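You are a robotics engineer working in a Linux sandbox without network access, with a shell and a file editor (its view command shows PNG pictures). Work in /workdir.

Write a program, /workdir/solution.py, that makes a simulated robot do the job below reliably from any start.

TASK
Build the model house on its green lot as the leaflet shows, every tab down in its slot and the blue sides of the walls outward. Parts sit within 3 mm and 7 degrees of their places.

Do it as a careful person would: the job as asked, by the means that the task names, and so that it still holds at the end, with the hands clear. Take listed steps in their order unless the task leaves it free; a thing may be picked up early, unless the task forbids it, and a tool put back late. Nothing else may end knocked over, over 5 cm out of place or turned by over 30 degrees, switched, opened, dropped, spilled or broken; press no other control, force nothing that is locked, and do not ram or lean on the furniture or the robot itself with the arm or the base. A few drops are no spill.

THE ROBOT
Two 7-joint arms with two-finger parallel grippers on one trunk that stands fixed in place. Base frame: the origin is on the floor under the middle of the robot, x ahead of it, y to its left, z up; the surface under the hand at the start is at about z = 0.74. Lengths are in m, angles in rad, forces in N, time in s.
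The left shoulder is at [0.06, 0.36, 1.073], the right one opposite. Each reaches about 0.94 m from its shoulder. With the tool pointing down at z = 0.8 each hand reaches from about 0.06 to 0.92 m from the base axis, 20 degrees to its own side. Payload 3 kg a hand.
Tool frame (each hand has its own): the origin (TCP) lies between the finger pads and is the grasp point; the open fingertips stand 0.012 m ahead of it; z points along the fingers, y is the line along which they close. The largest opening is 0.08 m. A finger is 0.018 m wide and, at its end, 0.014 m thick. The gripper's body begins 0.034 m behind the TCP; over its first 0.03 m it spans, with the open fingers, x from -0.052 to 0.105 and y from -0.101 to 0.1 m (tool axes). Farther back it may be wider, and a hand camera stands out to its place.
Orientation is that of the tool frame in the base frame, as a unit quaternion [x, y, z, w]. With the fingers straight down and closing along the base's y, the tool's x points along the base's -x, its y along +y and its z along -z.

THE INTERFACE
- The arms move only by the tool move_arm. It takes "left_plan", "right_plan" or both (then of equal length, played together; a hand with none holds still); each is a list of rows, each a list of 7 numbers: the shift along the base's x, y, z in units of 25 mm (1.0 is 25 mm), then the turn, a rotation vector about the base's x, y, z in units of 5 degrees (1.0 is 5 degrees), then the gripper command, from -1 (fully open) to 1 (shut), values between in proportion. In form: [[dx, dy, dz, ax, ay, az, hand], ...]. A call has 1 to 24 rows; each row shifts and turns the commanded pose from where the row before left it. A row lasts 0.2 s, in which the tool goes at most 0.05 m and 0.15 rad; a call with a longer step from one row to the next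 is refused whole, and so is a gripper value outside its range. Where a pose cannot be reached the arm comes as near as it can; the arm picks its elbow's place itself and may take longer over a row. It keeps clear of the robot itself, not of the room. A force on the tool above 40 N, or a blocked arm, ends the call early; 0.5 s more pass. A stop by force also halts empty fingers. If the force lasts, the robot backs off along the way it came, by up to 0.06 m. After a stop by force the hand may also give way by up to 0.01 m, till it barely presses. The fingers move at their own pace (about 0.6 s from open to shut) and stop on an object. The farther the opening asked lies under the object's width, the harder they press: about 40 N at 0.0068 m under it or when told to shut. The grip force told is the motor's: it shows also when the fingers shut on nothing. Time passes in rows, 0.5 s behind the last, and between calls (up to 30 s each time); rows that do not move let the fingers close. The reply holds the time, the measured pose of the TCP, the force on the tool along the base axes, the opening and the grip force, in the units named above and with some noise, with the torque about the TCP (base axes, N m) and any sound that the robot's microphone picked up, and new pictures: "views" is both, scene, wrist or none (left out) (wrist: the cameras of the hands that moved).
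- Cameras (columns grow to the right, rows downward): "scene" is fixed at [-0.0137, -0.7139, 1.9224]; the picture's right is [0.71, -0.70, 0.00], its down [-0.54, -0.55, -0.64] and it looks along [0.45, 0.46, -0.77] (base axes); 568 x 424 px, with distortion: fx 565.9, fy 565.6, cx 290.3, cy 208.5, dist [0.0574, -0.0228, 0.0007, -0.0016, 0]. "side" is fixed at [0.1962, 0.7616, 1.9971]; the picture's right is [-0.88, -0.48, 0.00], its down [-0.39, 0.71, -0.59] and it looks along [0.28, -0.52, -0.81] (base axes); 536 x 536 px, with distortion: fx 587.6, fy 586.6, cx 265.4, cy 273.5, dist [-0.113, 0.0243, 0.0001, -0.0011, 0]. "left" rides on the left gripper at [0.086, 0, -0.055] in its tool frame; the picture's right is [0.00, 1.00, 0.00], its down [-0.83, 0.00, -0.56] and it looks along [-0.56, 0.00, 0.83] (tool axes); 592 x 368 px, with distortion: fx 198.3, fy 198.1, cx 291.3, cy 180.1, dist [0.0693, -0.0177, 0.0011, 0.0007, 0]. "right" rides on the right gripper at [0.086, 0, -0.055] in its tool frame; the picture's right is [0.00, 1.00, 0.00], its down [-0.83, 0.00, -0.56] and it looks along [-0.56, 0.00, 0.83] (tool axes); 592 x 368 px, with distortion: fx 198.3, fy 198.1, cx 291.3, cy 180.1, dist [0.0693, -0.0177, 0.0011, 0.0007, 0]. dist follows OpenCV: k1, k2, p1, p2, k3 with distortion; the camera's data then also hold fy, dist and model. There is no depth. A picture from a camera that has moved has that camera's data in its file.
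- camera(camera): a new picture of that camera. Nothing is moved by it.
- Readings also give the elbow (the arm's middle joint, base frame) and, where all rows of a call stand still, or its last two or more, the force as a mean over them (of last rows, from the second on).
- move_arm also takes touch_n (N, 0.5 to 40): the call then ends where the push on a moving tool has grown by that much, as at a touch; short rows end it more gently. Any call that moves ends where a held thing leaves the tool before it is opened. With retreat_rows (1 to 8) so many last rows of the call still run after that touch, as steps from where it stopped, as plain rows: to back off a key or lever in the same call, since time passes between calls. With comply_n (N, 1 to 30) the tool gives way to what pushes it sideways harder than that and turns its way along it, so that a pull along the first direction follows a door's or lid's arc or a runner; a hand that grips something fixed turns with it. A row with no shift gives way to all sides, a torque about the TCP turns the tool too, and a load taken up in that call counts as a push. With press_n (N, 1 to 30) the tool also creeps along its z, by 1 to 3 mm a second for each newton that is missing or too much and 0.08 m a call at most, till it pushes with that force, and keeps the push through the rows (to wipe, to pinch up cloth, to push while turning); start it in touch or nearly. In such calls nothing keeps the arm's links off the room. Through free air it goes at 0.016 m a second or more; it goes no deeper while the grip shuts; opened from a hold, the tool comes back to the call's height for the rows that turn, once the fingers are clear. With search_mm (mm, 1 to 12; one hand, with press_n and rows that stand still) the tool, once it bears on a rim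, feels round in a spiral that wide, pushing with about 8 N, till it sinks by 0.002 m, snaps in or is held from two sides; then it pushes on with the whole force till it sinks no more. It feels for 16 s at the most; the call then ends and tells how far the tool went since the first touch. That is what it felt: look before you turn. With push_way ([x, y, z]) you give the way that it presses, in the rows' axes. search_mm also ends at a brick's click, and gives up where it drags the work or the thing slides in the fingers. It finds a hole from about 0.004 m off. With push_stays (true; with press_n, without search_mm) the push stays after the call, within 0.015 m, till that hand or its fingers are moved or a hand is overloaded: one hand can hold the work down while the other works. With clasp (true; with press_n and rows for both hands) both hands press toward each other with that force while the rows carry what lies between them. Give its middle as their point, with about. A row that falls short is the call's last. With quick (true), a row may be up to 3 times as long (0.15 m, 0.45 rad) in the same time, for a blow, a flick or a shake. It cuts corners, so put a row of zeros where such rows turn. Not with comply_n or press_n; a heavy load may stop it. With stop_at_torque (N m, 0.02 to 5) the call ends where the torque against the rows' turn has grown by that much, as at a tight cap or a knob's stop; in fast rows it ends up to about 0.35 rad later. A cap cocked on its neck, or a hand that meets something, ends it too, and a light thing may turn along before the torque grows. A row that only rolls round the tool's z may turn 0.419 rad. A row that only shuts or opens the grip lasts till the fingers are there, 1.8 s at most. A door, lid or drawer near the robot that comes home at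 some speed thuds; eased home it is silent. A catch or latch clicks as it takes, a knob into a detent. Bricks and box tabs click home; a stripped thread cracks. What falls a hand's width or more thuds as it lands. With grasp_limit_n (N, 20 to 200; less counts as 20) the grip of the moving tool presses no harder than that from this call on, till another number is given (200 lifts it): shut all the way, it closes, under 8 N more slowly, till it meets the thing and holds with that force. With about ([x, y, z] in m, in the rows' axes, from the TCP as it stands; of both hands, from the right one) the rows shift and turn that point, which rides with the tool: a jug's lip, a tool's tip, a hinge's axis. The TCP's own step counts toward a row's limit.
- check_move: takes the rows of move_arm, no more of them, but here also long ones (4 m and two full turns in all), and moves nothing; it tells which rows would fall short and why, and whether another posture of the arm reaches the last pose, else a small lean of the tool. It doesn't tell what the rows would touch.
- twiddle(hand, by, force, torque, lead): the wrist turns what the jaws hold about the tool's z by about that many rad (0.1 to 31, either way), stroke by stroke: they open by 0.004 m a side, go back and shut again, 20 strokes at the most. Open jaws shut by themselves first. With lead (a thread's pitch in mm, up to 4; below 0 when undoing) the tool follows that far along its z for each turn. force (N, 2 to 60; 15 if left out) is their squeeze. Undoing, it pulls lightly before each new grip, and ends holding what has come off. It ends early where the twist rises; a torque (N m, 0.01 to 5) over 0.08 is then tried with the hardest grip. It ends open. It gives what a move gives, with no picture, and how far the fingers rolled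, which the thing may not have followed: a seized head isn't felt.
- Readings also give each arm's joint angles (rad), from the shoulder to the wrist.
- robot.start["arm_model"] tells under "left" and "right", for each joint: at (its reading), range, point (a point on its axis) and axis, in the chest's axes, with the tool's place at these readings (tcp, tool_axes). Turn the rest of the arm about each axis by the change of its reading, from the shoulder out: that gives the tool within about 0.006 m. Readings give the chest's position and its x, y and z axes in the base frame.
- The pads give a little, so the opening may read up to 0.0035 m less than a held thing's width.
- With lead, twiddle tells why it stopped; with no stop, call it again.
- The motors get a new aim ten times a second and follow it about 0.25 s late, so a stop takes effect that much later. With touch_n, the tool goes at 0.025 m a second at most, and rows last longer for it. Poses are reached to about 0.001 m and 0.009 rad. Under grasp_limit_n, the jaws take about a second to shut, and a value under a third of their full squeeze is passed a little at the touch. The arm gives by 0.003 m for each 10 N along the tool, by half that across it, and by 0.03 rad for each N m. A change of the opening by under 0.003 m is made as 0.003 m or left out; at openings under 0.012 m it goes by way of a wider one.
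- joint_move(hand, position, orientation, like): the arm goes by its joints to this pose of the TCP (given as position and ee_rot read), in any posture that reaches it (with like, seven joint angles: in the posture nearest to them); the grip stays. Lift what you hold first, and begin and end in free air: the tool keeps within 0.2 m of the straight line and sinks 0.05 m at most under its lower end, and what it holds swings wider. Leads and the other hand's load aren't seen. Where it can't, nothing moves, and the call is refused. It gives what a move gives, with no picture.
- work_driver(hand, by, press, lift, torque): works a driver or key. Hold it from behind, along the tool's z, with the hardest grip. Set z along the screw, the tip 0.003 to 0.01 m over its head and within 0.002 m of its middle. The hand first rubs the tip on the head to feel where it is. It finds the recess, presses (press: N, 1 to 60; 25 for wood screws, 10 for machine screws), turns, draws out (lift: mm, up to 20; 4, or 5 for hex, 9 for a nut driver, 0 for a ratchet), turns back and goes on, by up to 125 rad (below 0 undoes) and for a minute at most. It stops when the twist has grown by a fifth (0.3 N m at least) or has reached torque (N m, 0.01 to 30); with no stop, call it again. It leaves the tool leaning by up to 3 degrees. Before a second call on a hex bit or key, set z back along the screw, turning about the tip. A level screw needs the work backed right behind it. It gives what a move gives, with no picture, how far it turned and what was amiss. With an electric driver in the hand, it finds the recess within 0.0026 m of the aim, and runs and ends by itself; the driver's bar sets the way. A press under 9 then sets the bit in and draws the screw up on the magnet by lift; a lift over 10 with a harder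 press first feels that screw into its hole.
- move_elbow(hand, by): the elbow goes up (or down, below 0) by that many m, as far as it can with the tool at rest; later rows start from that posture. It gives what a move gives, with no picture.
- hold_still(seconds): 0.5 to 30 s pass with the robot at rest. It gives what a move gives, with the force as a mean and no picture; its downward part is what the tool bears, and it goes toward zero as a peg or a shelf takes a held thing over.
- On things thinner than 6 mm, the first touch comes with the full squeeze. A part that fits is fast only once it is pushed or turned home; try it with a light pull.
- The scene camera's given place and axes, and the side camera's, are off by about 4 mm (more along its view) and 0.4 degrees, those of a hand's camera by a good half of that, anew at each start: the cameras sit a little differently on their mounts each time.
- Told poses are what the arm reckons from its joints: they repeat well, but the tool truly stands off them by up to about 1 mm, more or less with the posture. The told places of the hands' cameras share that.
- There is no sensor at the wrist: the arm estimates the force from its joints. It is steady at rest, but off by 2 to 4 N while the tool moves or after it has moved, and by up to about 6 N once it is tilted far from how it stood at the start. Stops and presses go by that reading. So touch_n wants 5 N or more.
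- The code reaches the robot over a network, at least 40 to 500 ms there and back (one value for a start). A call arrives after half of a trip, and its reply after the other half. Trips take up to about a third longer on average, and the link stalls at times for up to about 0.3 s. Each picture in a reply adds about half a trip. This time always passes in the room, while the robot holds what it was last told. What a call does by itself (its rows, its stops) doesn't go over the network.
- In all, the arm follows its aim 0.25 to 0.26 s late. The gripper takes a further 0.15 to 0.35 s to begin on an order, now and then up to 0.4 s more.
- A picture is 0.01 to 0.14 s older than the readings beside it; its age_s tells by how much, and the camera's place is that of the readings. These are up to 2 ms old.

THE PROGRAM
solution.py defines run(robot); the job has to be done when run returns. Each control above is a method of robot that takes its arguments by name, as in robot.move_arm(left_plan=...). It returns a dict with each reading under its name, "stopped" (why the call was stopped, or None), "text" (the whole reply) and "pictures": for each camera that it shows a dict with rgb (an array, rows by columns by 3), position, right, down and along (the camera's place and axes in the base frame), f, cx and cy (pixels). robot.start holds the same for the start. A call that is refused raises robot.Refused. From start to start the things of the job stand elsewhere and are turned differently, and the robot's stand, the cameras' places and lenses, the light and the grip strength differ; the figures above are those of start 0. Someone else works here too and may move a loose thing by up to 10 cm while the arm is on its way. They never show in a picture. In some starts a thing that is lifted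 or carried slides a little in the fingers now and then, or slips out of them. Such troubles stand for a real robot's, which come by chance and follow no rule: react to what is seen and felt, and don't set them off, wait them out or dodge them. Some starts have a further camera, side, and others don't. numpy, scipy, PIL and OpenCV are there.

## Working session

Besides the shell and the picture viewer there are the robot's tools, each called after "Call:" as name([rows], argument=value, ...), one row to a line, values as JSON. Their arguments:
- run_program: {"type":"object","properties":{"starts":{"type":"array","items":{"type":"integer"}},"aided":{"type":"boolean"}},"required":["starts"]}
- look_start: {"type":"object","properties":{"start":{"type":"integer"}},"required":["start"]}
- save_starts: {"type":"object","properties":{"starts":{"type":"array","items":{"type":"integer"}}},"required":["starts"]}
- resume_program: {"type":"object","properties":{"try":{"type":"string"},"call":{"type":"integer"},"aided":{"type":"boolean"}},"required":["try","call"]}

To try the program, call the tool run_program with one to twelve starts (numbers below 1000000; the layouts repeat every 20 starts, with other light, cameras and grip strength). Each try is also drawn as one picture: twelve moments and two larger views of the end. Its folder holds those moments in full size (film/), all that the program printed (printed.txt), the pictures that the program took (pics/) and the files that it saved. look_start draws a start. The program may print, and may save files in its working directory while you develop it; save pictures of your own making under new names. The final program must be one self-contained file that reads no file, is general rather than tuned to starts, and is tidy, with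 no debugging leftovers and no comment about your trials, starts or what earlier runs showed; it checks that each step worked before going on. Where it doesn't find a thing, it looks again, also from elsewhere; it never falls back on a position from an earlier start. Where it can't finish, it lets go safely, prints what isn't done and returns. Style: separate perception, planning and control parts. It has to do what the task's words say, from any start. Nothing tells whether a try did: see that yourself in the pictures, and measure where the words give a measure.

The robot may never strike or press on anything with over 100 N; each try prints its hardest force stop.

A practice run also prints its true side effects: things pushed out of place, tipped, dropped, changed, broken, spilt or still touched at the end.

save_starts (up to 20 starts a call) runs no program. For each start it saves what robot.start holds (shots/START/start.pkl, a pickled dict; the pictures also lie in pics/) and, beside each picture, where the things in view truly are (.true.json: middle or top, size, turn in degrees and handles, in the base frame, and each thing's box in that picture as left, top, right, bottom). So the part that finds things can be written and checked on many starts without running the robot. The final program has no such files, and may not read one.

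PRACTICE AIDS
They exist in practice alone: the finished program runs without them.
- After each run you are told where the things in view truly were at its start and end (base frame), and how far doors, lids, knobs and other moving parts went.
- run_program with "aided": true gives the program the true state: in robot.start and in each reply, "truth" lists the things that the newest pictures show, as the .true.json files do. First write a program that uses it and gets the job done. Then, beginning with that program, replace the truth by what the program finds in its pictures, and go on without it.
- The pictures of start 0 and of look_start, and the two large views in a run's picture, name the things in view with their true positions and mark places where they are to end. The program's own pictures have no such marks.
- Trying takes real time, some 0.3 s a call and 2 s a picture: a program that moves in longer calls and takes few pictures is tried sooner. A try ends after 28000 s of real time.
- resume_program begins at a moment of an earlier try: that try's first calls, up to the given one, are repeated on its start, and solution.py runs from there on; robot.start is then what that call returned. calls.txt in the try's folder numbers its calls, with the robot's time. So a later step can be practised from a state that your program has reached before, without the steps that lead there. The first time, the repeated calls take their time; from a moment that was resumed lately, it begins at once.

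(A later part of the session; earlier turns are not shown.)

```bash
cd /workdir; for r in runs/024_*; do echo "== $r"; grep -E "LET GO|SAY setback|dislodge|GAVE|hunt|Traceback" $r/log.txt | sed -E 's/^ *([0-9]+) +[0-9]+ +[0-9]+ +/\1 /; s/SAY setback: //; s/the //g; s/ slipped out of fingers/ SLIP/; s/ \[.*//' | awk '{k=$0; sub(/^[0-9]+ /,"",k); if(k==p){c++} else {if(c) printf "x%d",c+1; printf "; %s",$0; c=0}; p=k} END{print ""}' | sed -E 's/; [0-9]+ LET GO ([a-z ]+); [0-9]+ \1 SLIP/; [\1]/g'; done | cut -c1-900
```

```text
== runs/024_start300
; [cross wall]; [window wall]; [gable]; [gable]; 317 fingers did not close on gablex15; 480 GAVE UP gable; 482 gable SLIP
== runs/024_start301
; [hall wall]; [cross wall]; [window wall]; [door wall]; [gable]; [porch]; 450 porch or lot has shifted; 456 porch does not go in as it is heldx2; 474 fingers did not close on porch; 479 left hand did not get where it was sent; 489 fingers did not close on porch; 495 porch SLIP; [chimney]; [roof]x2; 708 cherry tree is not seen where it was; [cypress]x2; 932 fence does not go in as it is held
== runs/024_start303
; 69 cross wall SLIP; [cross wall]; [window wall]; [door wall]; 316 gable SLIP; [gable]x4; 461 gable has shifted in fingers; [porch]; [chimney]x2; 648 roof SLIP; [roof]; [cherry tree]; 781 fingers met something on their way to cypress; [cypress]x2; [sign]; [fence]; 993 dislodge fence; 1001 there was no room to take fence
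== runs/024_start304
; [hall wall]; [cross wall]; [door wall]; [gable]; [gable]; 316 fingers did not close on gable; [roof]; [cypress]; 548 cypress has shifted in fingersx2; [cypress]x3; [fence]; 777 fence is not seen where it was
== runs/024_start305
; [hall wall]; [cross wall]; [window wall]; 193 dislodge window wall; 200 there was no room to take window wall; [door wall]; [gable]; [gable]; [porch]; [chimney]; [roof]; [sign]; 763 sign has to be taken anew; [fence]
== runs/024_start306
; [hall wall]; [cross wall]; [porch]; 311 dislodge porch; 319 there was no room to take porch; [roof]; [cherry tree]; 493 cherry tree is not seen where it was; 506 fingers met something on their way to cherry tree; [cypress]; [cypress]; [fence]; 730 dislodge fence
== runs/024_start307
; [hall wall]; [cross wall]; [cross wall]; [window wall]; [gable]; [porch]; [roof]; [cypress]; 611 cypress is not seen where it was; 626 cypress SLIP; [sign]
== runs/024_start308
; [cross wall]; [window wall]; 196 window wall or lot has shifted; [door wall]; [gable]; [roof]; 584 cypress SLIP; [sign]
== runs/024_start309
; [hall wall]; [cross wall]; [cross wall]; [gable]; [gable]; [cherry tree]; 470 cherry tree is not seen where it was; [cypress]x2; [cypress]; [sign]
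== runs/024_start310
; [hall wall]; [cross wall]; [window wall]; 205 dislodge window wall; 212 there was no room to take window wall; [door wall]; [gable]; [gable]; [chimney]; [roof]; [cherry tree]; 653 cypress SLIP; [cypress]; [cypress]; [sign]x2; [fence]; 920 dislodge fence; 927 fingers met something on their way to fence; 932 dislodge fence; 938 fingers met something on their way to fence; 943 dislodge fence
```

View /workdir/runs/024_start300/film.png

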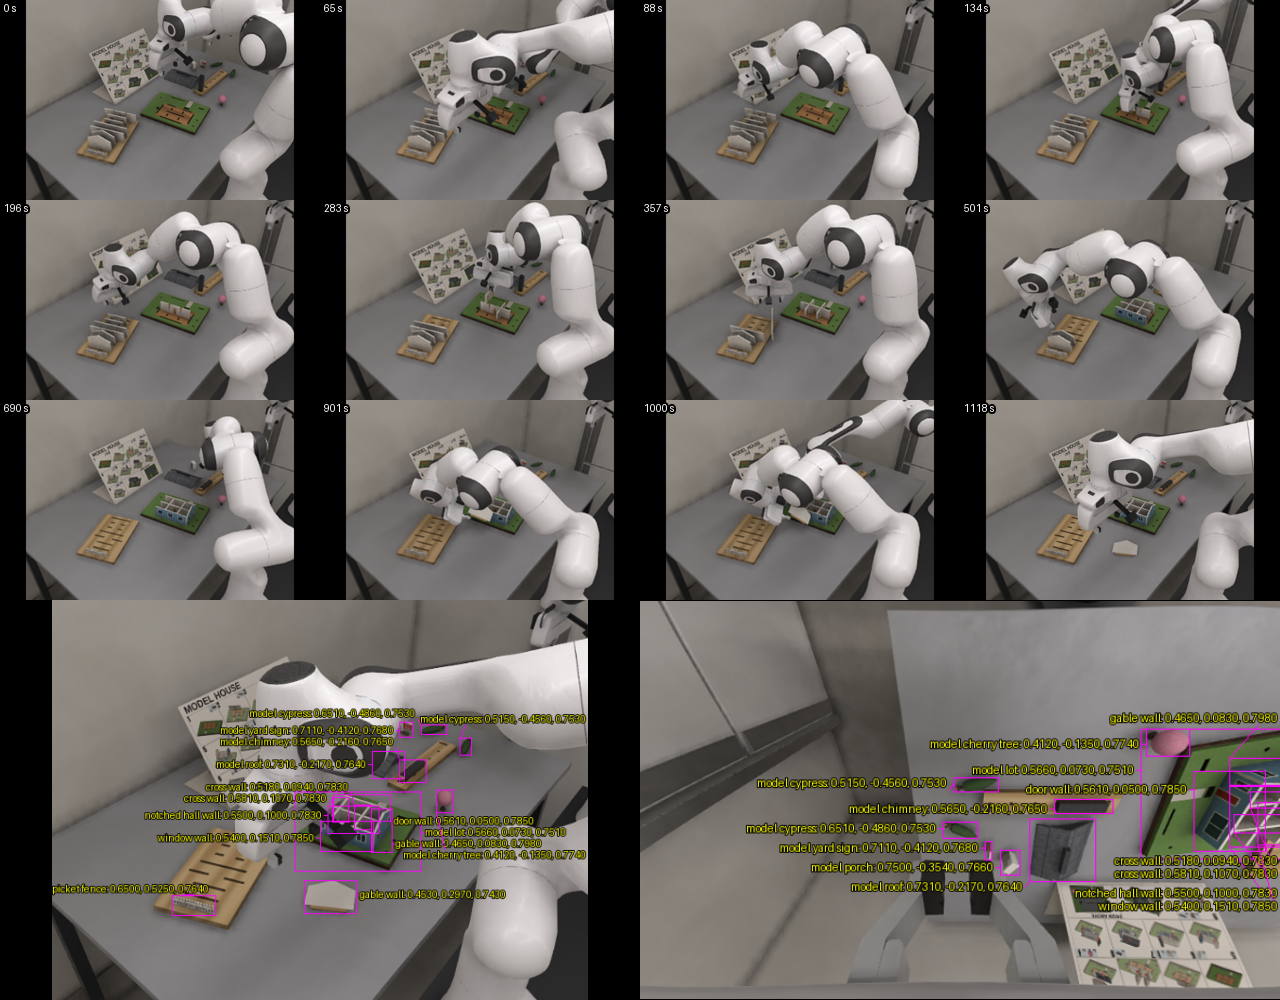

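```bash
cd /workdir; ls; ls src dev; wc -l src/*; ls runs | tail -30
```

```text
dev
pics
runs
shots
solution.py
src
start0
v
dev:
base.py
bench.py
build.sh
cal005.pkl
calls.py
collect.py
cols.pkl
data.py
e1.py
e2.py
e3.py
e4.py
e5.py
e6.py
ed.py
ends.py
fake.py
fixed0.pkl
fixed4.pkl
grips.py
hooks.py
jumps.py
lg.sh
lotfit.py
ls.py
meas.py
mkw.py
mkworld.py
par.sh
replay.py
resume.py
resurvey.py
route.py
s7.py
scan.py
see.py
sheet.py
sol.py
sol_old.py
st.py
state6.pkl
stats.py
stress.py
t1.py
t10.py
t11.py
t12.py
t13.py
t14.py
t15.py
t16.py
t17.py
t18.py
t19.py
t2.py
t20.py
t21.py
t22.py
t23.py
t24.py
t25.py
t26.py
t27.py
t28.py
t29.py
t3.py
t30.py
t31.py
t32.py
t33.py
t34.py
t35.py
t36.py
t4.py
t40.py
t40r.py
t41.py
t42.py
t43.py
t44.py
t5.py
t50.py
t51.py
t52.py
t53.py
t54.py
t55.py
t56.py
t6.py
t60.py
t7.py
t8.py
t9.py
top.py
two.sh
util.py
world0.pkl
world1.pkl
world10.pkl
world11.pkl
world12.pkl
world13.pkl
world14.pkl
world15.pkl
world16.pkl
world17.pkl
world18.pkl
world19.pkl
world2.pkl
world3.pkl
world4.pkl
world5.pkl
world6.pkl
world7.pkl
world8.pkl
world9.pkl

src:
a_geometry.py
b_kit.py
c_perception.py
d_planning.py
e_control.py
f_job.py
   218 src/a_geometry.py
   328 src/b_kit.py
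   812 src/c_perception.py
   809 src/d_planning.py
   201 src/e_control.py
   530 src/f_job.py
  2898 total
018_start113
018_start114
018_start115
018_start118
018_start119
018_start122
019_start114
020_start114
021_start200
021_start201
021_start202
021_start203
021_start204
021_start205
021_start206
021_start207
021_start208
021_start209
022_start208
023_start200
024_start300
024_start301
024_start303
024_start304
024_start305
024_start306
024_start307
024_start308
024_start309
024_start310
```

```bash
cd /workdir; cat src/f_job.py
```

```text
# =============================================================================================
# The job
# =============================================================================================

SURVEY_SPOTS = [(0.36, 0.17), (0.6, 0.17), (0.6, 0.46), (0.36, 0.46)]
OVERSHOOT = 3 * MM
PECKS = [shift(2.2 * MM * spin[:3, 0]) for spin in ANY_TURN[::4]]
ATTEMPTS = 16
TRIES_PER_HOLD = 3


class Scout:
    """Gets the hands about, and keeps the world up to date with what their cameras see."""

    def __init__(self, rig, world):
        self.rig, self.world = rig, world

    def try_travel(self, hand, goal, opening=None, close=False):
        """Take a hand to a pose, if there is a clear way; `close` lets it come right up to the other hand."""
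        things, other, table = self.world.known(hand.part), self.rig.other(hand).shape, self.world.table
        scene = Obstacles(things + other, table) if close else Obstacles(things, table, other)
        load = hand.part and Thing(hand.part.kind, inverse(hand.grasp))
        route = Router(hand.arm, load, scene, hand.tool, goal, (hand.width, opening or hand.width)).plan()
        if not route:
            return False
        if opening and abs(opening - hand.opening) > 2 * MM:
            hand.follow(route[0], TRAVEL)
            hand.set_opening(opening)
            route = route[1:]
        hand.follow(sum(route, []), CARRY if load else TRAVEL)
        hand.raise_elbow()
        return True

    def travel(self, hand, goal, opening=None, close=False):
        if not self.try_travel(hand, goal, opening, close):
            hand.arm.balk(goal)
            raise Setback('the %s hand has no clear way' % hand.name)

    def park(self, hand):
        """Take an empty hand out of the way. Returns whether it is there."""
        if hand.is_at(hand.arm.parking, 0.03, 5 * DEG):
            return True
        if hand.part or not self.try_travel(hand, hand.arm.parking, close=True):
            return False
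        hand.unwind()
        return True

    def go_alone(self, hand, goal, opening=None):
        """Take a hand to a pose, with the other one out of the way if it can be."""
        parked = self.park(self.rig.other(hand))
        if not self.try_travel(hand, goal, opening, close=not parked):
            self.park(hand)
            self.park(self.rig.other(hand))
            self.travel(hand, goal, opening, close=True)

    def picture(self, hand):
        return self.rig.picture(hand, self.world)

    def look_at(self, points, distance, earlier, subject, hands=None):
        """A view of these points, from another side than the earlier views."""
        world, plans = self.world, []
        avoid = [unit(points.mean(0) - view.camera[:3, 3]) for view in earlier]
        for hand in hands or [hand for hand in self.rig.hands if not hand.part]:
            other = self.rig.other(hand)
            scene = Obstacles(world.known(), world.table, other.shape if other.part else other.arm.parked)
            plans.append(plan_view(hand.arm, hand.tool, points, distance, scene, Obstacles(world.known(subject)), avoid,
                                   34 if subject.kind is CHERRY else 50))
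        plan = cheapest(plans, 2)
        if not plan:
            raise Setback('no camera can get a view')
        hand = self.rig.hand_of(plan.arm)
        self.go_alone(hand, plan.tool, WIDEST)
        return self.picture(hand)

    def look_round(self, thing, distance, hands=None, count=3):
        """Views of a thing from different sides."""
        views = []
        for _ in range(count):
            views.append(self.look_at(landmarks(thing.kind, thing.pose), distance, views, thing, hands))
        self.world.review(views)
        return views

    def post_observer(self, worker, points, stops, avoid):
        """Bring the other hand to where it looks at these points across the worker's pads, clear of its next stops."""
        world, hand = self.world, self.rig.other(worker)
        working = worker.shape + [piece for stop in stops for piece in worker.arm.shape(stop, worker.width + 0.01)]
        plan = plan_view(hand.arm, hand.tool, points, 0.24, Obstacles(world.known(), world.table, working),
                         Obstacles(world.known(worker.part) + worker.shape), avoid, 30, 0.014, worker.tool[:3, 1])
        return [hand] if plan and self.try_travel(hand, plan.tool, WIDEST) else []

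    def sweep_table(self, pitch, yaw):
        views = []
        for hand in self.rig.hands:
            if hand.part or hand.tool[2, 3] < self.world.table.height + 0.24 and not self.park(hand):
                raise Setback('the %s hand is not free to search' % hand.name)
            hand.set_opening(WIDEST)
        for x, y in SURVEY_SPOTS:
            self.rig.move_both([camera_tool((x, y * hand.arm.side, 1.1), yaw * hand.arm.side * DEG, pitch * DEG)
                                for hand in self.rig.hands])
            views += [self.picture(hand) for hand in self.rig.hands]
        return views

    def survey(self):
        """Find everything, and calibrate both cameras on the lot."""
        world, views = self.world, self.sweep_table(28, 0)
        world.table.find_edges(views)
        world.stand.pose = find_stand(views, world.table)
        self.find_all([world.lot], views)
        world.calibrate(views)
        self.find_all([world.rack, world.strip], views)
        world.fill_rack()
        self.find_all(sorted((part for part in world.parts if part.kind not in RACK_ORDER),
                             key=lambda part: -part.kind.skin.area), views)
        world.calibrate(views + [view for hand in self.rig.hands for view in self.look_round(world.lot, 0.22, [hand])])

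    def find_all(self, things, views):
        spots = [self.world.find(thing, views)[1] for thing in things]
        for thing, spot in zip(things, spots):
            if thing.pose is None and not (spot is not None and self.examine(thing, spot, 0.24, 0.15)):
                self.hunt(thing, views)

    def examine(self, thing, spot, distance, radius):
        """Look at a spot from several sides till the thing is found there. Returns the views, or None."""
        views = []
        for count in (2, 3, 5):
            points = spot + 0.03 * sphere_points(20) if thing.pose is None else landmarks(thing.kind, thing.pose)
            while len(views) < count:
                views.append(self.look_at(points, distance, views, thing))
            self.world.review(views, thing)
            sure, likeliest = self.world.find(thing, views, (spot, radius))
            if sure and (np.linalg.norm(likeliest - spot) < 0.04 and distance < 0.25 or count > 2):
                return views
            if likeliest is not None and (sure or count > 2):
                spot, distance = likeliest, 0.2
                if not sure:
                    self.world.forget(thing)
        return None

    def hunt(self, thing, views=None):
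        """Search the whole table for a thing, and look closer at the likeliest place."""
        for pitch, yaw in ((28, 0), (42, 35), (15, -35)):
            self.world.forget(thing)
            if not views:
                views = self.sweep_table(pitch, yaw)
                self.world.review(views)
            likeliest = self.world.find(thing, views)[1]
            if likeliest is not None and (views := self.examine(thing, likeliest, 0.24, 0.15)):
                return views
            views = None
        self.world.forget(thing)
        raise Impasse('the %s is not to be found' % thing.kind.name)

    def locate(self, thing, distance=0.2, radius=0.15):
        """Make sure where a thing is. Returns the views that show it."""
        return thing.pose is not None and self.examine(thing, thing.middle, distance, radius) or self.hunt(thing)


class Builder:
    """Works through the leaflet, looking before each move and checking after it."""

    def __init__(self, robot):
        self.rig, self.world = Rig(robot), World()
        self.scout, self.arms = Scout(self.rig, self.world), [hand.arm for hand in self.rig.hands]
        self.steps = dict(zip(self.world.parts, LEAFLET_STEPS))
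        self.failed_grasps = {part: [] for part in self.steps}
        self.failed_sights = {part: [] for part in self.steps}
        self.placed, self.flawed, self.remedies_used = [], set(), {}

    def build(self):
        self.persist(self.scout.survey)
        for part in self.steps:
            if part.kind is ROOF:
                self.mend()
            self.persist(self.install, part)
            self.placed.append(part)
        self.mend()

    def mend(self):
        """Look the house over, and see again to every part that does not sit right and can still be got at."""
        self.flawed.clear()
        for part in self.persist(self.inspect):
            if self.persist(lambda: self.check(part, self.scout.look_round(part, 0.2))):
                continue
            if any(burden in self.placed for burden in burdens(self.world, part)):
                self.flawed.add(part)
            else:
                self.placed.remove(part)
                self.persist(self.install, part)
                self.placed.append(part)

    def persist(self, action, *arguments):
        """Try an action again and again, putting things straight after each setback."""
        setback = None
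        for _ in range(ATTEMPTS):
            try:
                if setback:
                    self.recover(setback)
                return action(*arguments)
            except Setback as latest:
                setback = latest
                print('setback:', setback)
        raise Impasse(setback)

    def recover(self, setback):
        """Open fingers that hold nothing, and look for what was dropped or lost."""
        for hand in self.rig.hands:
            if not hand.part and hand.opening == 0:
                hand.let_go(min(hand.width + 12 * MM, WIDEST))
        if isinstance(setback, Dropped):
            part = setback.part
            part.pose = Relief(self.world.known(part), self.world.table).rest(part.kind, part.pose[None])[0]
            self.scout.locate(part, 0.3, 0.3)
        if isinstance(setback, Lost) and not self.scout.examine(setback.thing, setback.thing.middle, 0.25, 0.15):
            self.free_hands()
            self.scout.hunt(setback.thing)

    def free_hands(self):
        for hand in self.rig.hands:
            if hand.part:
                self.put_down(hand.part)

    def seat(self, part):
        return self.world.lot.pose @ self.steps[part][1]

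    def destination(self, part):
        return seat_on_lot(self.world, part, self.steps[part])

    def transfer(self, part, destination, squeeze=0):
        return Transfer(self.world, self.arms, part, destination, self.failed_grasps[part], squeeze)

    def is_seated(self, part, slack=1.0):
        off = misfit(part, self.seat(part))
        return off.aside < 1.8 * MM * slack and off.rise < 1.4 * MM * slack and off.turned < 3.5 * DEG * slack

    def is_started(self, part, rise=6.5 * MM):
        off = misfit(part, self.seat(part))
        return off.aside < (4.5 if off.rise < 2.5 * MM else 2.8) * MM and off.rise < rise and off.turned < 12 * DEG

    def inspect(self):
        """The placed parts that a look round the house does not show seated."""
        views, doubtful = self.scout.look_round(self.world.lot, 0.25), []
        for part in self.placed:
            fit = self.world.fit_in_slot(part, nearest_twin(part.kind, self.seat(part), part.pose), views)
            if fit.covered > 500 and not (fit.good and self.is_seated(part, 1.3)):
                doubtful.append(part)
            part.pose = nearest_twin(part.kind, self.seat(part), part.pose)
        return doubtful

    def install(self, part):
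        """Bring one part to its seat, from whatever state it is in."""
        if not self.rig.holder(part):
            self.free_hands()
            views = self.scout.locate(part)
            if misfit(part, self.seat(part)).worst < 12 * MM and self.check(part, views):
                return
            self.fetch(part)
        place = self.arrange(part, self.destination(part))
        hand = self.rig.holder(part)
        hand.tries += 1
        if not place or hand.tries > TRIES_PER_HOLD:
            self.failed_grasps[part] += [hand.grasp] if place else []
            self.put_down(part, staging_ground(self.transfer(part, self.destination(part))))
            raise Setback('the %s has to be taken anew' % part.kind.name)
        watchers = self.insert(hand, place)
        if not self.check(part, [self.scout.picture(hand) for hand in watchers]):
            raise Setback('the %s is not seen to be seated' % part.kind.name)

    def check(self, part, views):
        """Whether the part is seated; one that has only started into its slot is pressed home first."""
        for force in (12, 24, None):
            believed = part.pose
            if not self.world.fit_in_slot(part, nearest_twin(part.kind, self.seat(part), believed), views).good:
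                part.pose = believed
                return False
            if self.is_seated(part, 1.0 if force else 1.5):
                part.pose = nearest_twin(part.kind, self.seat(part), part.pose)
                return True
            if force and self.is_started(part) and self.press(part, force):
                views = self.scout.look_round(part, 0.2, count=2)
        return False

    def press(self, part, force):
        """Push a part down with the fingertips. Returns whether there was room to do so."""
        plan = plan_press(self.world, self.arms, part)
        if plan:
            hand, rise = self.rig.hand_of(plan.arm), max(misfit(part, self.seat(part)).rise, 0)
            above, near, beyond = [shift(0, 0, height) @ plan.tool for height in (0.02, 4 * MM, -rise - 9 * MM)]
            self.scout.go_alone(hand, above, 1 * MM)
            hand.feel((near, GUARDED), (beyond, CREEP), touch=force)
            hand.follow([[above]], CAREFUL)
            part.pose = nearest_twin(part.kind, self.seat(part), part.pose)
        return bool(plan)

    def fetch(self, part):
        """Pick a part up, after clearing away whatever lies on it or bars the way to it."""
        for burden in burdens(self.world, part):
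            if burden not in self.placed and self.clear_away(burden):
                self.scout.locate(part)
        if not self.take(part):
            self.dislodge(part)
        if not self.rig.holder(part):
            raise Setback('there was no room to take the ' + part.kind.name)

    def dislodge(self, part):
        """Apply one remedy to a part that is hemmed in: the mildest that can be used, and has not been too often."""
        remedies = [lambda: self.take(part, LEEWAY), lambda: self.shove(part), lambda: self.set_aside(part),
                    lambda: self.clear_neighbour(part), lambda: self.take(part, 2 * LEEWAY),
                    lambda: self.shove(part, -np.inf)]
        uses = self.remedies_used.setdefault(part, np.zeros(len(remedies)))
        for k in np.argsort(uses + 0.55 * np.arange(len(remedies))):
            uses[k] += 1
            if remedies[k]():
                return

    def take(self, part, squeeze=0):
        """Pick a part up so that it can get to its seat, if need be by way of the table. Returns whether it can."""
        transfer = self.transfer(part, self.destination(part), squeeze)
        pick = transfer.pick()
        if not pick and (staging := staging_ground(transfer)):
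            pick = self.transfer(part, staging, squeeze).pick()
        if pick:
            self.pick_up(part, pick)
        return bool(pick)

    def shove(self, part, gain=0.2):
        """Push a part upright in its slot, or to where it is easier to take. Returns whether there is a way."""
        transfer = self.transfer(part, None)
        plan = transfer.righting() if self.world.is_slotted(part) else transfer.shove(gain)
        if not plan:
            return False
        hand = self.rig.hand_of(plan.arm)
        self.scout.go_alone(hand, backed(plan.tool, BACK_OFF), 1 * MM)
        if not self.world.confirm(part, self.scout.picture(hand)):
            raise Setback('the %s is not seen where it was' % part.kind.name)
        if not hand.feel((backed(plan.tool, 5 * MM), GUARDED), (plan.tool, CREEP)):
            hand.feel((shift(plan.stroke) @ plan.tool, GUARDED))
            part.pose = plan.outcome
        hand.follow([[backed(hand.tool, BACK_OFF)]], CAREFUL)
        return True

    def set_aside(self, part):
        """Move a part onto free ground. Returns whether there is a way to do so."""
        ground = free_ground(self.world, part, 60)
        pick = self.transfer(part, ground).pick() or self.transfer(part, ground, LEEWAY).pick()
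        if pick:
            self.pick_up(part, pick)
            self.put_down(part)
        return bool(pick)

    def clear_away(self, part):
        """Get a loose part out of the way. Returns whether that could be done."""
        self.scout.locate(part)
        return (self.set_aside(part) or self.shove(part, -np.inf)) and bool(self.scout.locate(part))

    def clear_neighbour(self, part):
        """Get the nearest loose part out of this one's way. Returns whether that could be done."""
        gaps = {other: gap(part.kind.body, part.pose, other.kind.body, other.pose, 0.12)
                for other in self.world.known(part, *self.placed) if other in self.world.parts}
        nearest = min(gaps, key=gaps.get, default=None)
        return nearest is not None and gaps[nearest] < 0.12 and self.clear_away(nearest)

    def pick_up(self, part, pick):
        hand = self.rig.hand_of(pick.arm)
        self.scout.go_alone(hand, backed(part.pose @ pick.grasp, BACK_OFF), pick.opening)
        if not self.world.confirm(part, self.scout.picture(hand)):
            self.failed_grasps[part].append(pick.grasp)
            raise Setback('the %s is not seen where it was' % part.kind.name)
        self.close_in(hand, part, pick)
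        taken_at = hand.tool
        if hand.feel((shift(0, 0, 14 * MM) @ taken_at, GUARDED), touch=2 * TOUCH):
            hand.feel((taken_at, CREEP))
            hand.let_go(pick.opening)
            self.failed_grasps[part].append(pick.grasp)
            raise Setback('the %s does not come free' % part.kind.name)

    def close_in(self, hand, part, plan):
        tool = part.pose @ plan.grasp
        self.failed_grasps[part].append(plan.grasp)
        touched = hand.feel((backed(tool, 0.03), CAREFUL), (backed(tool, 6 * MM), GUARDED)) or hand.feel((tool, CREEP))
        if touched and distance_between(hand.tool, tool) > 2.5 * MM:
            hand.follow([[backed(tool, BACK_OFF)]], CAREFUL)
            raise Setback('the fingers met something on their way to the ' + part.kind.name)
        hand.take(part, plan.grasp, plan.width)
        self.failed_grasps[part].pop()

    def arrange(self, part, destination):
        """How the held part gets to a destination, after the handovers that it needs; None if it cannot."""
        transfer = self.transfer(part, destination)
        for relays in ((False, True), (False,), ()):
            hand = self.rig.holder(part)
            hold = hand.arm, hand.grasp, hand.part_width
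            place = transfer.place(*hold)
            passing = not place and cheapest((transfer.handover(*hold, relay) for relay in relays), 1)
            if not passing:
                return place
            self.hand_over(hand, passing)

    def hand_over(self, giver, passing):
        taker, part = self.rig.other(giver), giver.part
        self.scout.go_alone(giver, passing.giver_tool)
        self.scout.travel(taker, backed(part.pose @ passing.grasp, BACK_OFF), passing.opening, close=True)
        expected = part.pose
        self.world.fit_in_hand(part, giver.tool, [self.scout.picture(hand) for hand in (taker, giver)])
        giver.grasp = inverse(part.pose) @ giver.tool
        moved = difference(part.pose @ passing.grasp, expected @ passing.grasp)
        if np.linalg.norm(moved[:3]) > 5 * MM or np.linalg.norm(moved[3:]) > 6 * DEG:
            raise Setback('the %s has shifted in the fingers' % part.kind.name)
        self.close_in(taker, part, passing)
        giver.let_go(passing.release)
        self.scout.park(giver)

    def put_down(self, part, destination=None):
        """Lay the held part on the table, if it can be at the given destination."""
        place = (destination and self.arrange(part, destination)
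                 or self.arrange(part, free_ground(self.world, part, 400)))
        if not place:
            raise Setback('there is nowhere to put the %s down' % part.kind.name)
        hand = self.rig.holder(part)
        tool = place.seat @ hand.grasp
        self.scout.go_alone(hand, shift(0, 0, 25 * MM) @ tool)
        hand.feel((shift(0, 0, 8 * MM) @ tool, GUARDED), (shift(0, 0, -0.5 * MM) @ tool, CREEP))
        hand.let_go(place.opening)

    def insert(self, hand, place):
        """Put the held part into its slot and let go. Returns the hands whose cameras see it."""
        part, failed_sights = hand.part, self.failed_sights[hand.part]
        approach = Approach(self.world, part, place.seat, self.destination(part))
        self.scout.go_alone(hand, approach.hover @ hand.grasp)
        seated = approach.at(0) @ hand.grasp
        points = np.vstack([landmarks(part.kind, at)[::2] for at in (part.pose, approach.at(0))])
        watchers = [hand, *self.scout.post_observer(hand, points, [seated, backed(seated, BACK_OFF)], failed_sights)]
        for attempt in range(3):
            if not self.line_up(watchers, approach, place):
                break
            self.lower(hand, approach, searching=attempt > 0)
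            felt_home, seen = approach.offset[2] < 1.5 * MM, self.sight(watchers)[0].credible
            rise = 6.3 * MM if felt_home or approach.leaning else 4.8 * MM
            if (seen or felt_home and attempt > 0) and self.is_started(part, rise):
                hand.let_go(place.opening)
                return watchers
            hand.feel((shift(0, 0, approach.height - approach.offset[2]) @ hand.tool, GUARDED), touch=3 * TOUCH)
        failed_sights.append(unit(points.mean(0) - (watchers[-1].tool @ CAMERA_ON_TOOL)[:3, 3]))
        raise Setback('the %s does not go in as it is held' % part.kind.name)

    def line_up(self, watchers, approach, place):
        """Bring the held part over its slot as the cameras see them both. Returns whether they make it out."""
        hand, part = watchers[0], approach.part
        for _ in range(3):
            fit, lot_seen = self.sight(watchers)
            if not fit.good and not fit.plausible:
                return False
            if not lot_seen:
                raise Lost(self.world.lot)
            hover = approach.at(approach.height, 1) @ hand.grasp
            if not hand.is_at(hover, 15 * MM, 10 * DEG) or not self.transfer(part, self.destination(part)).placing(
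                    hand.arm, place.index, hand.grasp, hand.part_width, LEEWAY):
                raise Setback('the %s or the lot has shifted' % part.kind.name)
            if hand.is_at(hover, 4 * MM, 2 * DEG):
                break
            hand.feel((hover, GUARDED))
        return True

    def lower(self, hand, approach, searching):
        """Gently down to the slot and, if the part goes in, firmly home; it may feel round for a slot it has missed."""
        kind = approach.part.kind

        def tool(rise, aside=0):
            return approach.at(rise, aside) @ hand.grasp

        def has_missed():
            return approach.offset[2] > TAB_DEPTH - 1.5 * MM

        stops = [tool(approach.height, 1), tool(kind.entry + 6 * MM, 1), tool(kind.entry + 6 * MM)]
        poised, home = tool(kind.entry + 2 * MM), tool(-0.5 * MM if approach.leaning else -OVERSHOOT)
        if (hand.feel(*[(stop, GUARDED) for stop in stops], (poised, CREEP))
                and approach.offset[2] > kind.entry + 3 * MM):
            return
        hand.feel((home, CREEP), touch=2 * TOUCH)
        if searching and has_missed() and not kind.is_round:
            hand.grope(-approach.seat[:3, 2], 10, 3 * MM)
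        for beside in PECKS if searching and kind.is_round else ():
            if has_missed():
                hand.feel((shift(0, 0, 2 * MM) @ hand.tool, CREEP))
                hand.feel((beside @ poised, CREEP), (beside @ home, CREEP), touch=1.5 * TOUCH)
        if approach.offset[2] > 1.2 * MM and not has_missed() and not approach.leaning:
            hand.feel((shift(0, 0, -approach.offset[2] - OVERSHOOT) @ hand.tool, CREEP), touch=3.5 * TOUCH)
        hand.ease()

    def sight(self, watchers):
        """Measure how the part is held and where the lot is. Returns the part's fit, and whether the lot is seen."""
        hand, part, world, lot = watchers[0], watchers[0].part, self.world, self.world.lot
        views = [self.scout.picture(watcher) for watcher in watchers]
        world.review(views, part)
        fit, believed = world.fit_in_hand(part, hand.tool, views), part.pose
        joint_fit, lot_fit = world.fit_with_lot(part, held_freedom(part.kind, hand.tool), views)
        if not lot_fit.good and world.find(lot, views, (lot.middle, 0.15), margin=1.5)[0]:
            part.pose = believed
            joint_fit, lot_fit = world.fit_with_lot(part, held_freedom(part.kind, hand.tool), views)
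        if not (fit.good and joint_fit.good):
            part.pose = believed
        hand.grasp = inverse(part.pose) @ hand.tool
        return fit, lot_fit.good or lot_fit.plausible

    def withdraw(self):
        """Lay down whatever is still held, and take both hands away."""
        self.free_hands()
        hands = sorted(self.rig.hands, key=lambda hand: -hand.tool[2, 3])
        if not all([self.scout.park(hand) for hand in hands]) and not all([self.scout.park(hand) for hand in hands]):
            raise Setback('the hands have no clear way back')

    def release(self):
        """The last resort: lower what is held straight down onto whatever is there, and let go."""
        for hand in self.rig.hands:
            if hand.part:
                drop = lowest(hand.part.kind, hand.part.pose) - self.world.table.height
                hand.feel((shift(0, 0, -drop) @ hand.tool, GUARDED))
                hand.let_go(min(hand.width + 12 * MM, WIDEST))


def run(robot):
    builder = Builder(robot)
    for stage in (builder.build, lambda: builder.persist(builder.withdraw), builder.release):
        try:
            stage()
        except (Impasse, Setback) as reason:
            print('stopped:', reason)
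    missing = [part.kind.name for part in builder.steps if part not in builder.placed or part in builder.flawed]
    print('not done: ' + ', '.join(missing) if missing else 'the house is built')
```

```bash
cd /workdir; cat dev/build.sh; dev/build.sh final; wc -l solution.py; cat dev/stress.py; cat dev/resume.py; cat dev/lg.sh; cat dev/hooks.py
```

```text
#!/bin/bash
cd /workdir; cat src/[a-z]_*.py > dev/sol.py
[ "$1" = "final" ] && cp dev/sol.py solution.py
[ "$1" = "dev" ] && cat dev/sol.py dev/hooks.py > solution.py
exit 0
2898 solution.py
"""stress.py RATE [parts]: a practice solution.py that lets parts go on their way, to exercise the recovery"""
import sys,os
os.system('./build.sh dev')
open('/workdir/solution.py','a').write('''
_DUE, _play, _RATE, _WHICH = {}, Rig.play, %s, %s
def _dropping(rig, paths, **guards):
    for hand, path in paths.items():
        if hand.part and not guards and len(path) > 3 and hand.part in _DUE and hand.opening == 0:
            _DUE[hand.part] -= len(path)
            if _DUE[hand.part] <= 0:
                cut = max(len(path) + _DUE.pop(hand.part), 1); _play(rig, {hand: path[:cut]})
                part, hand.part, hand.opening = hand.part, None, min(hand.width + 14 * MM, WIDEST)
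                _log('LET GO', part.kind.name, _mm(part.middle).round())
                _play(rig, {hand: [hand.origin]}); hand.opening = 0; _play(rig, {hand: [hand.origin]})
                raise Dropped(part)
    return _play(rig, paths, **guards)
Rig.play = _dropping
def _build(b):
    rng = np.random.default_rng(int(abs(np.sum(b.rig.reading['left_joint angles']) + np.sum(b.rig.reading['right_position'])) * 1e6) + %d)
    for k, p in enumerate(b.steps):
        if rng.random() < _RATE and k in _WHICH: _DUE[p] = int(rng.integers(1, 5) if rng.random() < .4 else rng.integers(5, 24))
    b.persist(b.scout.survey)
    for part in b.steps:
        try:
            if part.kind is ROOF: b.mend()
            b.persist(b.install, part); b.placed.append(part)
        except Impasse as e:
            _print('GAVE UP', part.kind.name, e); _log('GAVE UP', part.kind.name)
            if part.kind in RACK_ORDER: return
    b.mend()
Builder.build = _build
print = lambda *a, **k: _print(*a, **k) if 'file' in k else (_log('SAY', *a), a[0] != 'setback:' and _print(*a))
'''%(sys.argv[1],sys.argv[2] if len(sys.argv)>2 else 'range(15)',int(sys.argv[3]) if len(sys.argv)>3 else 0))
"""resume.py RUN CALL [parts]: writes a solution.py that carries on from that call with the state believed then."""
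import sys,base64,zlib
from see import *
run,n=sys.argv[1],int(sys.argv[2]); count=int(sys.argv[3]) if len(sys.argv)>3 else 15
S=dict(states(run,0)[n]); first=next(records(run))[2]
S['start']={k:v for k,v in first.items() if k not in('pictures','truth','text')}
blob=base64.b64encode(zlib.compress(pickle.dumps(S))).decode()
os.system('./build.sh dev')
open('/workdir/solution.py','a').write('''
import base64 as _b64, zlib as _z
_R = _pickle.loads(_z.decompress(_b64.b64decode(%r)))
_init = Builder.__init__
def _resumed(b, robot):
    now = robot.start; robot.start = _R['start']; _init(b, robot); robot.start = now
    b.rig.call('hold_still', seconds=0.5); W = b.world; vars(W.table).update(_R['table'])
    for t, p in zip([W.stand, *W.bases, *W.parts], _R['poses']): t.pose = p
    for h, (name, mount, col, part, grasp, pw, tool, width) in zip(b.rig.hands, _R['hands']):
        h.eye.mount, h.eye.table_colour, h.opening = mount, col, h.width
        if part is not None: h.part, h.grasp, h.part_width, h.held_width, h.opening = W.parts[part], grasp, pw, h.width, 0
    b.placed = W.parts[:_R['placed']]
def _build(b):
    for part in b.world.parts[_R['placed']:][:%d]:
        b.persist(b.install, part); b.placed.append(part)
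Builder.__init__, Builder.build = _resumed, _build
'''%(blob,count))
print('placed',S['placed'])
#!/bin/bash
# lg.sh RUN part until : compact log of one step
awk -v a="$2" -v b="$3" '$0~("install " a){p=1} p&&$0~b{exit} p' /workdir/runs/$1/log.txt | sed 's/ slack .*//; s/^ *\([0-9]*\) *[0-9]* *[0-9]*/\1/; s/ lot c[0-9.]* e[0-9.]* n[0-9]* ok dlot \[[^]]*\] \[[^]]*\]//' | grep -v "feel.* - left\|raise_elbow\|recover \|  locate \|  lower " | cut -c1-150


# ---- development hooks ----
import os as _os, time as _time, pickle as _pickle, traceback as _tb, functools as _ft
np.set_printoptions(precision=1, suppress=True, linewidth=200)
_S = SimpleNamespace(log=None, depth=0, n=0, t=0.0, builder=None, truth=None, rec=None, npic=0)
def _log(*a):
    if _S.log: print('%4d %5.0f %4.0f %s%s' % (_S.n, _S.t, _time.process_time(), ' ' * _S.depth, ' '.join(map(str, a))), file=_S.log, flush=True)
def _mm(v): return np.round(np.asarray(v) * 1e3, 1)
def _six(d): return '%s %s' % (_mm(d[:3]), np.round(d[3:] / DEG, 1))
def _name(a):
    if isinstance(a, Thing): return a.kind.name
    if isinstance(a, Hand): return a.name
    if isinstance(a, float): return '%.3f' % a
    if isinstance(a, Exception): return repr(a)
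    return ''
def _wrap(owner, name, after=None, before=None):
    f = getattr(owner, name) if not isinstance(owner, dict) else owner[name]
    @_ft.wraps(f)
    def g(*a, **k):
        pre = before(*a, **k) if before else None
        if not after: _log(name, *filter(None, map(_name, a)))
        _S.depth += 1
        try: r = f(*a, **k)
        finally: _S.depth -= 1
        if after:
            m = after(r, pre, *a, **k)
            if m: _log(name, m)
        return r
    if isinstance(owner, dict): owner[name] = g
    else: setattr(owner, name, g)
_TN = {'hall wall': 'notched hall wall', 'gable': 'gable wall', 'lot': 'model lot'}
def _err(th):
    if not _S.truth or th.pose is None: return ''
    key = th.kind.name.split()[0]
    c = [t for t in _S.truth if key in t['name']]
    if not c: return ''
    t = min(c, key=lambda t: np.linalg.norm(th.middle - t['centre']))
    return 'ERR%s' % _mm(th.middle - t['centre'])
def _fit(f): return 'c%.1f e%.2f n%.0f %s' % (f.colour, f.edges, f.covered, 'ok' if f.good else 'BAD')
def _off(part):
    b = _S.builder
    if part not in b.steps or b.world.lot.pose is None: return ''
    s = nearest_twin(part.kind, b.seat(part), part.pose); d = difference(inverse(s) @ part.pose, np.eye(4))
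    return 'seat ' + _six(d) if np.linalg.norm(d[:3]) < .1 else ''
def _tilt(T): return 'tilt%.0f' % (np.arccos(np.clip(-T[2, 2], -1, 1)) / DEG)
for _n in ('install', 'recover', 'press', 'set_aside', 'clear_away', 'clear_neighbour', 'dislodge', 'take', 'shove', 'pick_up', 'hand_over', 'put_down', 'insert', 'withdraw', 'mend', 'lower'):
    if hasattr(Builder, _n): _wrap(Builder, _n)
for _n in ('survey', 'hunt', 'locate', 'sweep_table'): _wrap(Scout, _n)
_wrap(globals(), 'search', lambda r, p, kind, views, *a, **k: '%s v%d %s' % (kind.name, len(views), r and '%s at %s z%s %s' % (_fit(r[1]), _mm(r[0].middle).round(), np.round(r[0].pose[:3, 2] * 100), _err(r[0]))))
_wrap(World, 'absent', lambda r, p, *a: r and str([t.kind.name for t in r]))
_wrap(World, 'calibrate', lambda r, p, w, views: ' | '.join(_six(difference(h.eye.mount, np.eye(4))) for h in _S.builder.rig.hands) + ' table %.1f %s' % (w.table.height * 1e3, _err(w.lot)))
_J = []
_wrap(globals(), 'judge', lambda r, p, *a: _J.__setitem__(slice(None), [r]))
_wrap(World, 'confirm', lambda r, p, w, part, *a: '%s %s %s %s' % (r, _fit(_J[0]), _six(difference(part.pose, p)), _err(part)), lambda w, part, *a: part.pose)
_wrap(World, 'fit_in_hand', lambda r, p, w, part, tool, *a, **k: '%s in tool %s %s' % (_fit(r), _six(difference(inverse(tool) @ part.pose, inverse(tool) @ p)), _err(part)), lambda w, part, *a, **k: part.pose)
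_wrap(World, 'fit_with_lot', lambda r, p, w, part, f, views: 'part %s lot %s dlot %s %s slack %s' % (_fit(r[0]), _fit(r[1]), _six(difference(w.lot.pose, p)), _off(part), [_six(difference(v.slack, np.eye(4))) for v in views[1:]]), lambda w, *a: w.lot.pose)
_wrap(Transfer, 'pick', lambda r, p, t: r and '%s %s g%s o%.0f' % (r.arm.name, _tilt(t.part.pose @ r.grasp), _mm(r.grasp[:3, 3]), r.opening * 1e3) or 'NONE')
_wrap(Transfer, 'place', lambda r, p, t, arm, g, w: r and '%s %s k%d c%.1f' % (arm.name, _tilt(r.seat @ g), r.index, r.cost) or 'NONE')
def _force(h): return np.array(h.rig.reading[h.name + '_force'])
_wrap(Hand, 'feel', lambda r, p, h, *st, **k: '%s %s left %s F%s w%.1f' % (h.name, 'TOUCH' if r else '-', _six(difference(h.tool, st[-1][0])), _force(h), h.width * 1e3))
_wrap(Hand, 'grope', lambda r, p, h, *a: '%s F%s %s' % (_six(difference(h.tool, p)), _force(h), h.rig.reading['stopped']), lambda h, *a: h.tool)
_wrap(Hand, 'take', lambda r, p, h, *a: 'w%.1f F%s' % (h.width * 1e3, _force(h)))
def _noroute(r, p, R):
    if r: return
    _S.noroute = getattr(_S, 'noroute', 0) + 1
    if _S.noroute < 4 and 'null' not in _S.log.name:
        _pickle.dump((R.arm.name, *R.ends, *R.openings, R.load and (R.load.kind.name, R.load.pose), [(t.kind.name, t.pose) for t in R.scene.things], R.scene.berths, R.scene.floor), open(_S.log.name + '.route%d' % _S.noroute, 'wb'))
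    return R.arm.name + ' NONE'
_wrap(Router, 'plan', _noroute)
_wrap(Router, 'winding', lambda r, p, R, tries: tries and '%s %s' % (R.arm.name, r and len(sum(r, []))))
_wrap(Transfer, 'shove', lambda r, p, t, g: r and '%s %s tips %.0f' % (r.arm.name, _mm(r.stroke), r.tool[2, 3] * 1e3 - 12) or 'NONE')
_wrap(Scout, 'post_observer', lambda r, p, s, w, pts, *a: r and 'd(tool) %s' % _mm((pts.mean(0) - (r[0].tool @ CAMERA_ON_TOOL)[:3, 3]) @ w.tool[:3, :3]).round() or 'NONE')
_wrap(Hand, 'raise_elbow', lambda r, p, h: p > .07 and '%s %.2f->%.2f' % (h.name, p, h.slouch), lambda h: h.slouch)
_wrap(Hand, 'unwind', lambda r, p, h: p[0] != _S.n and '%s %.2f->%.2f %s' % (h.name, p[1], h.slouch, h.read('joint angles')), lambda h: (_S.n, h.slouch))
_wrap(Builder, 'inspect', lambda r, p, b: str([t.kind.name for t in r]))
_wrap(Table, 'find_edges', lambda r, p, t, v: '%s %s' % (_mm(t.low), _mm(t.high)))
_wrap(Builder, '__init__', lambda r, p, b, *a: setattr(_S, 'builder', b))
class _Robot:
    def __init__(s, robot):
        s.robot, s.start, s.Refused = robot, robot.start, robot.Refused
        s.keep('start', {}, robot.start)
    def keep(s, name, k, r):
        if r.get('truth'):
            _S.truth = r['truth']
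        if _S.rec:
            q = dict(r); q.pop('text', None) if r.get('truth') else None
            q['pictures'] = {n: dict(p, rgb=cv2.imencode('.png', p['rgb'], [cv2.IMWRITE_PNG_COMPRESSION, 1])[1]) for n, p in (r.get('pictures') or {}).items() if name != 'start'}
            _pickle.dump((name, k, q), _S.rec); _S.rec.flush()
    def __getattr__(s, name):
        def call(**k):
            r = getattr(s.robot, name)(**k); _S.n += 1; _S.t = r.get('t', _S.t)
            s.keep(name, k, r)
            if r.get('stopped') and 'as much as was asked' not in r['stopped']: _log('STOPPED', r['stopped'][:150])
            for line in r.get('text', '').split('\n'):
                if 'sound' in line.lower() or 'heard' in line.lower(): _log('SOUND', line[:100])
            return r
        return call
_run, _print = run, print
def _say(*a, **k):
    if 'file' not in k: _log('SAY', *a)
    _print(*a, **k)
print = _say
def run(robot, replay=None):
    _S.log = replay or open('log.txt', 'w'); _S.rec = None if replay else open('rec.pkl', 'wb')
    try: _run(_Robot(robot))
    except Exception: _log(_tb.format_exc()); _print(_tb.format_exc()[-600:])
    _print('calls', _S.n, 'sim', round(_S.t), 'cpu', round(_time.process_time()))
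```

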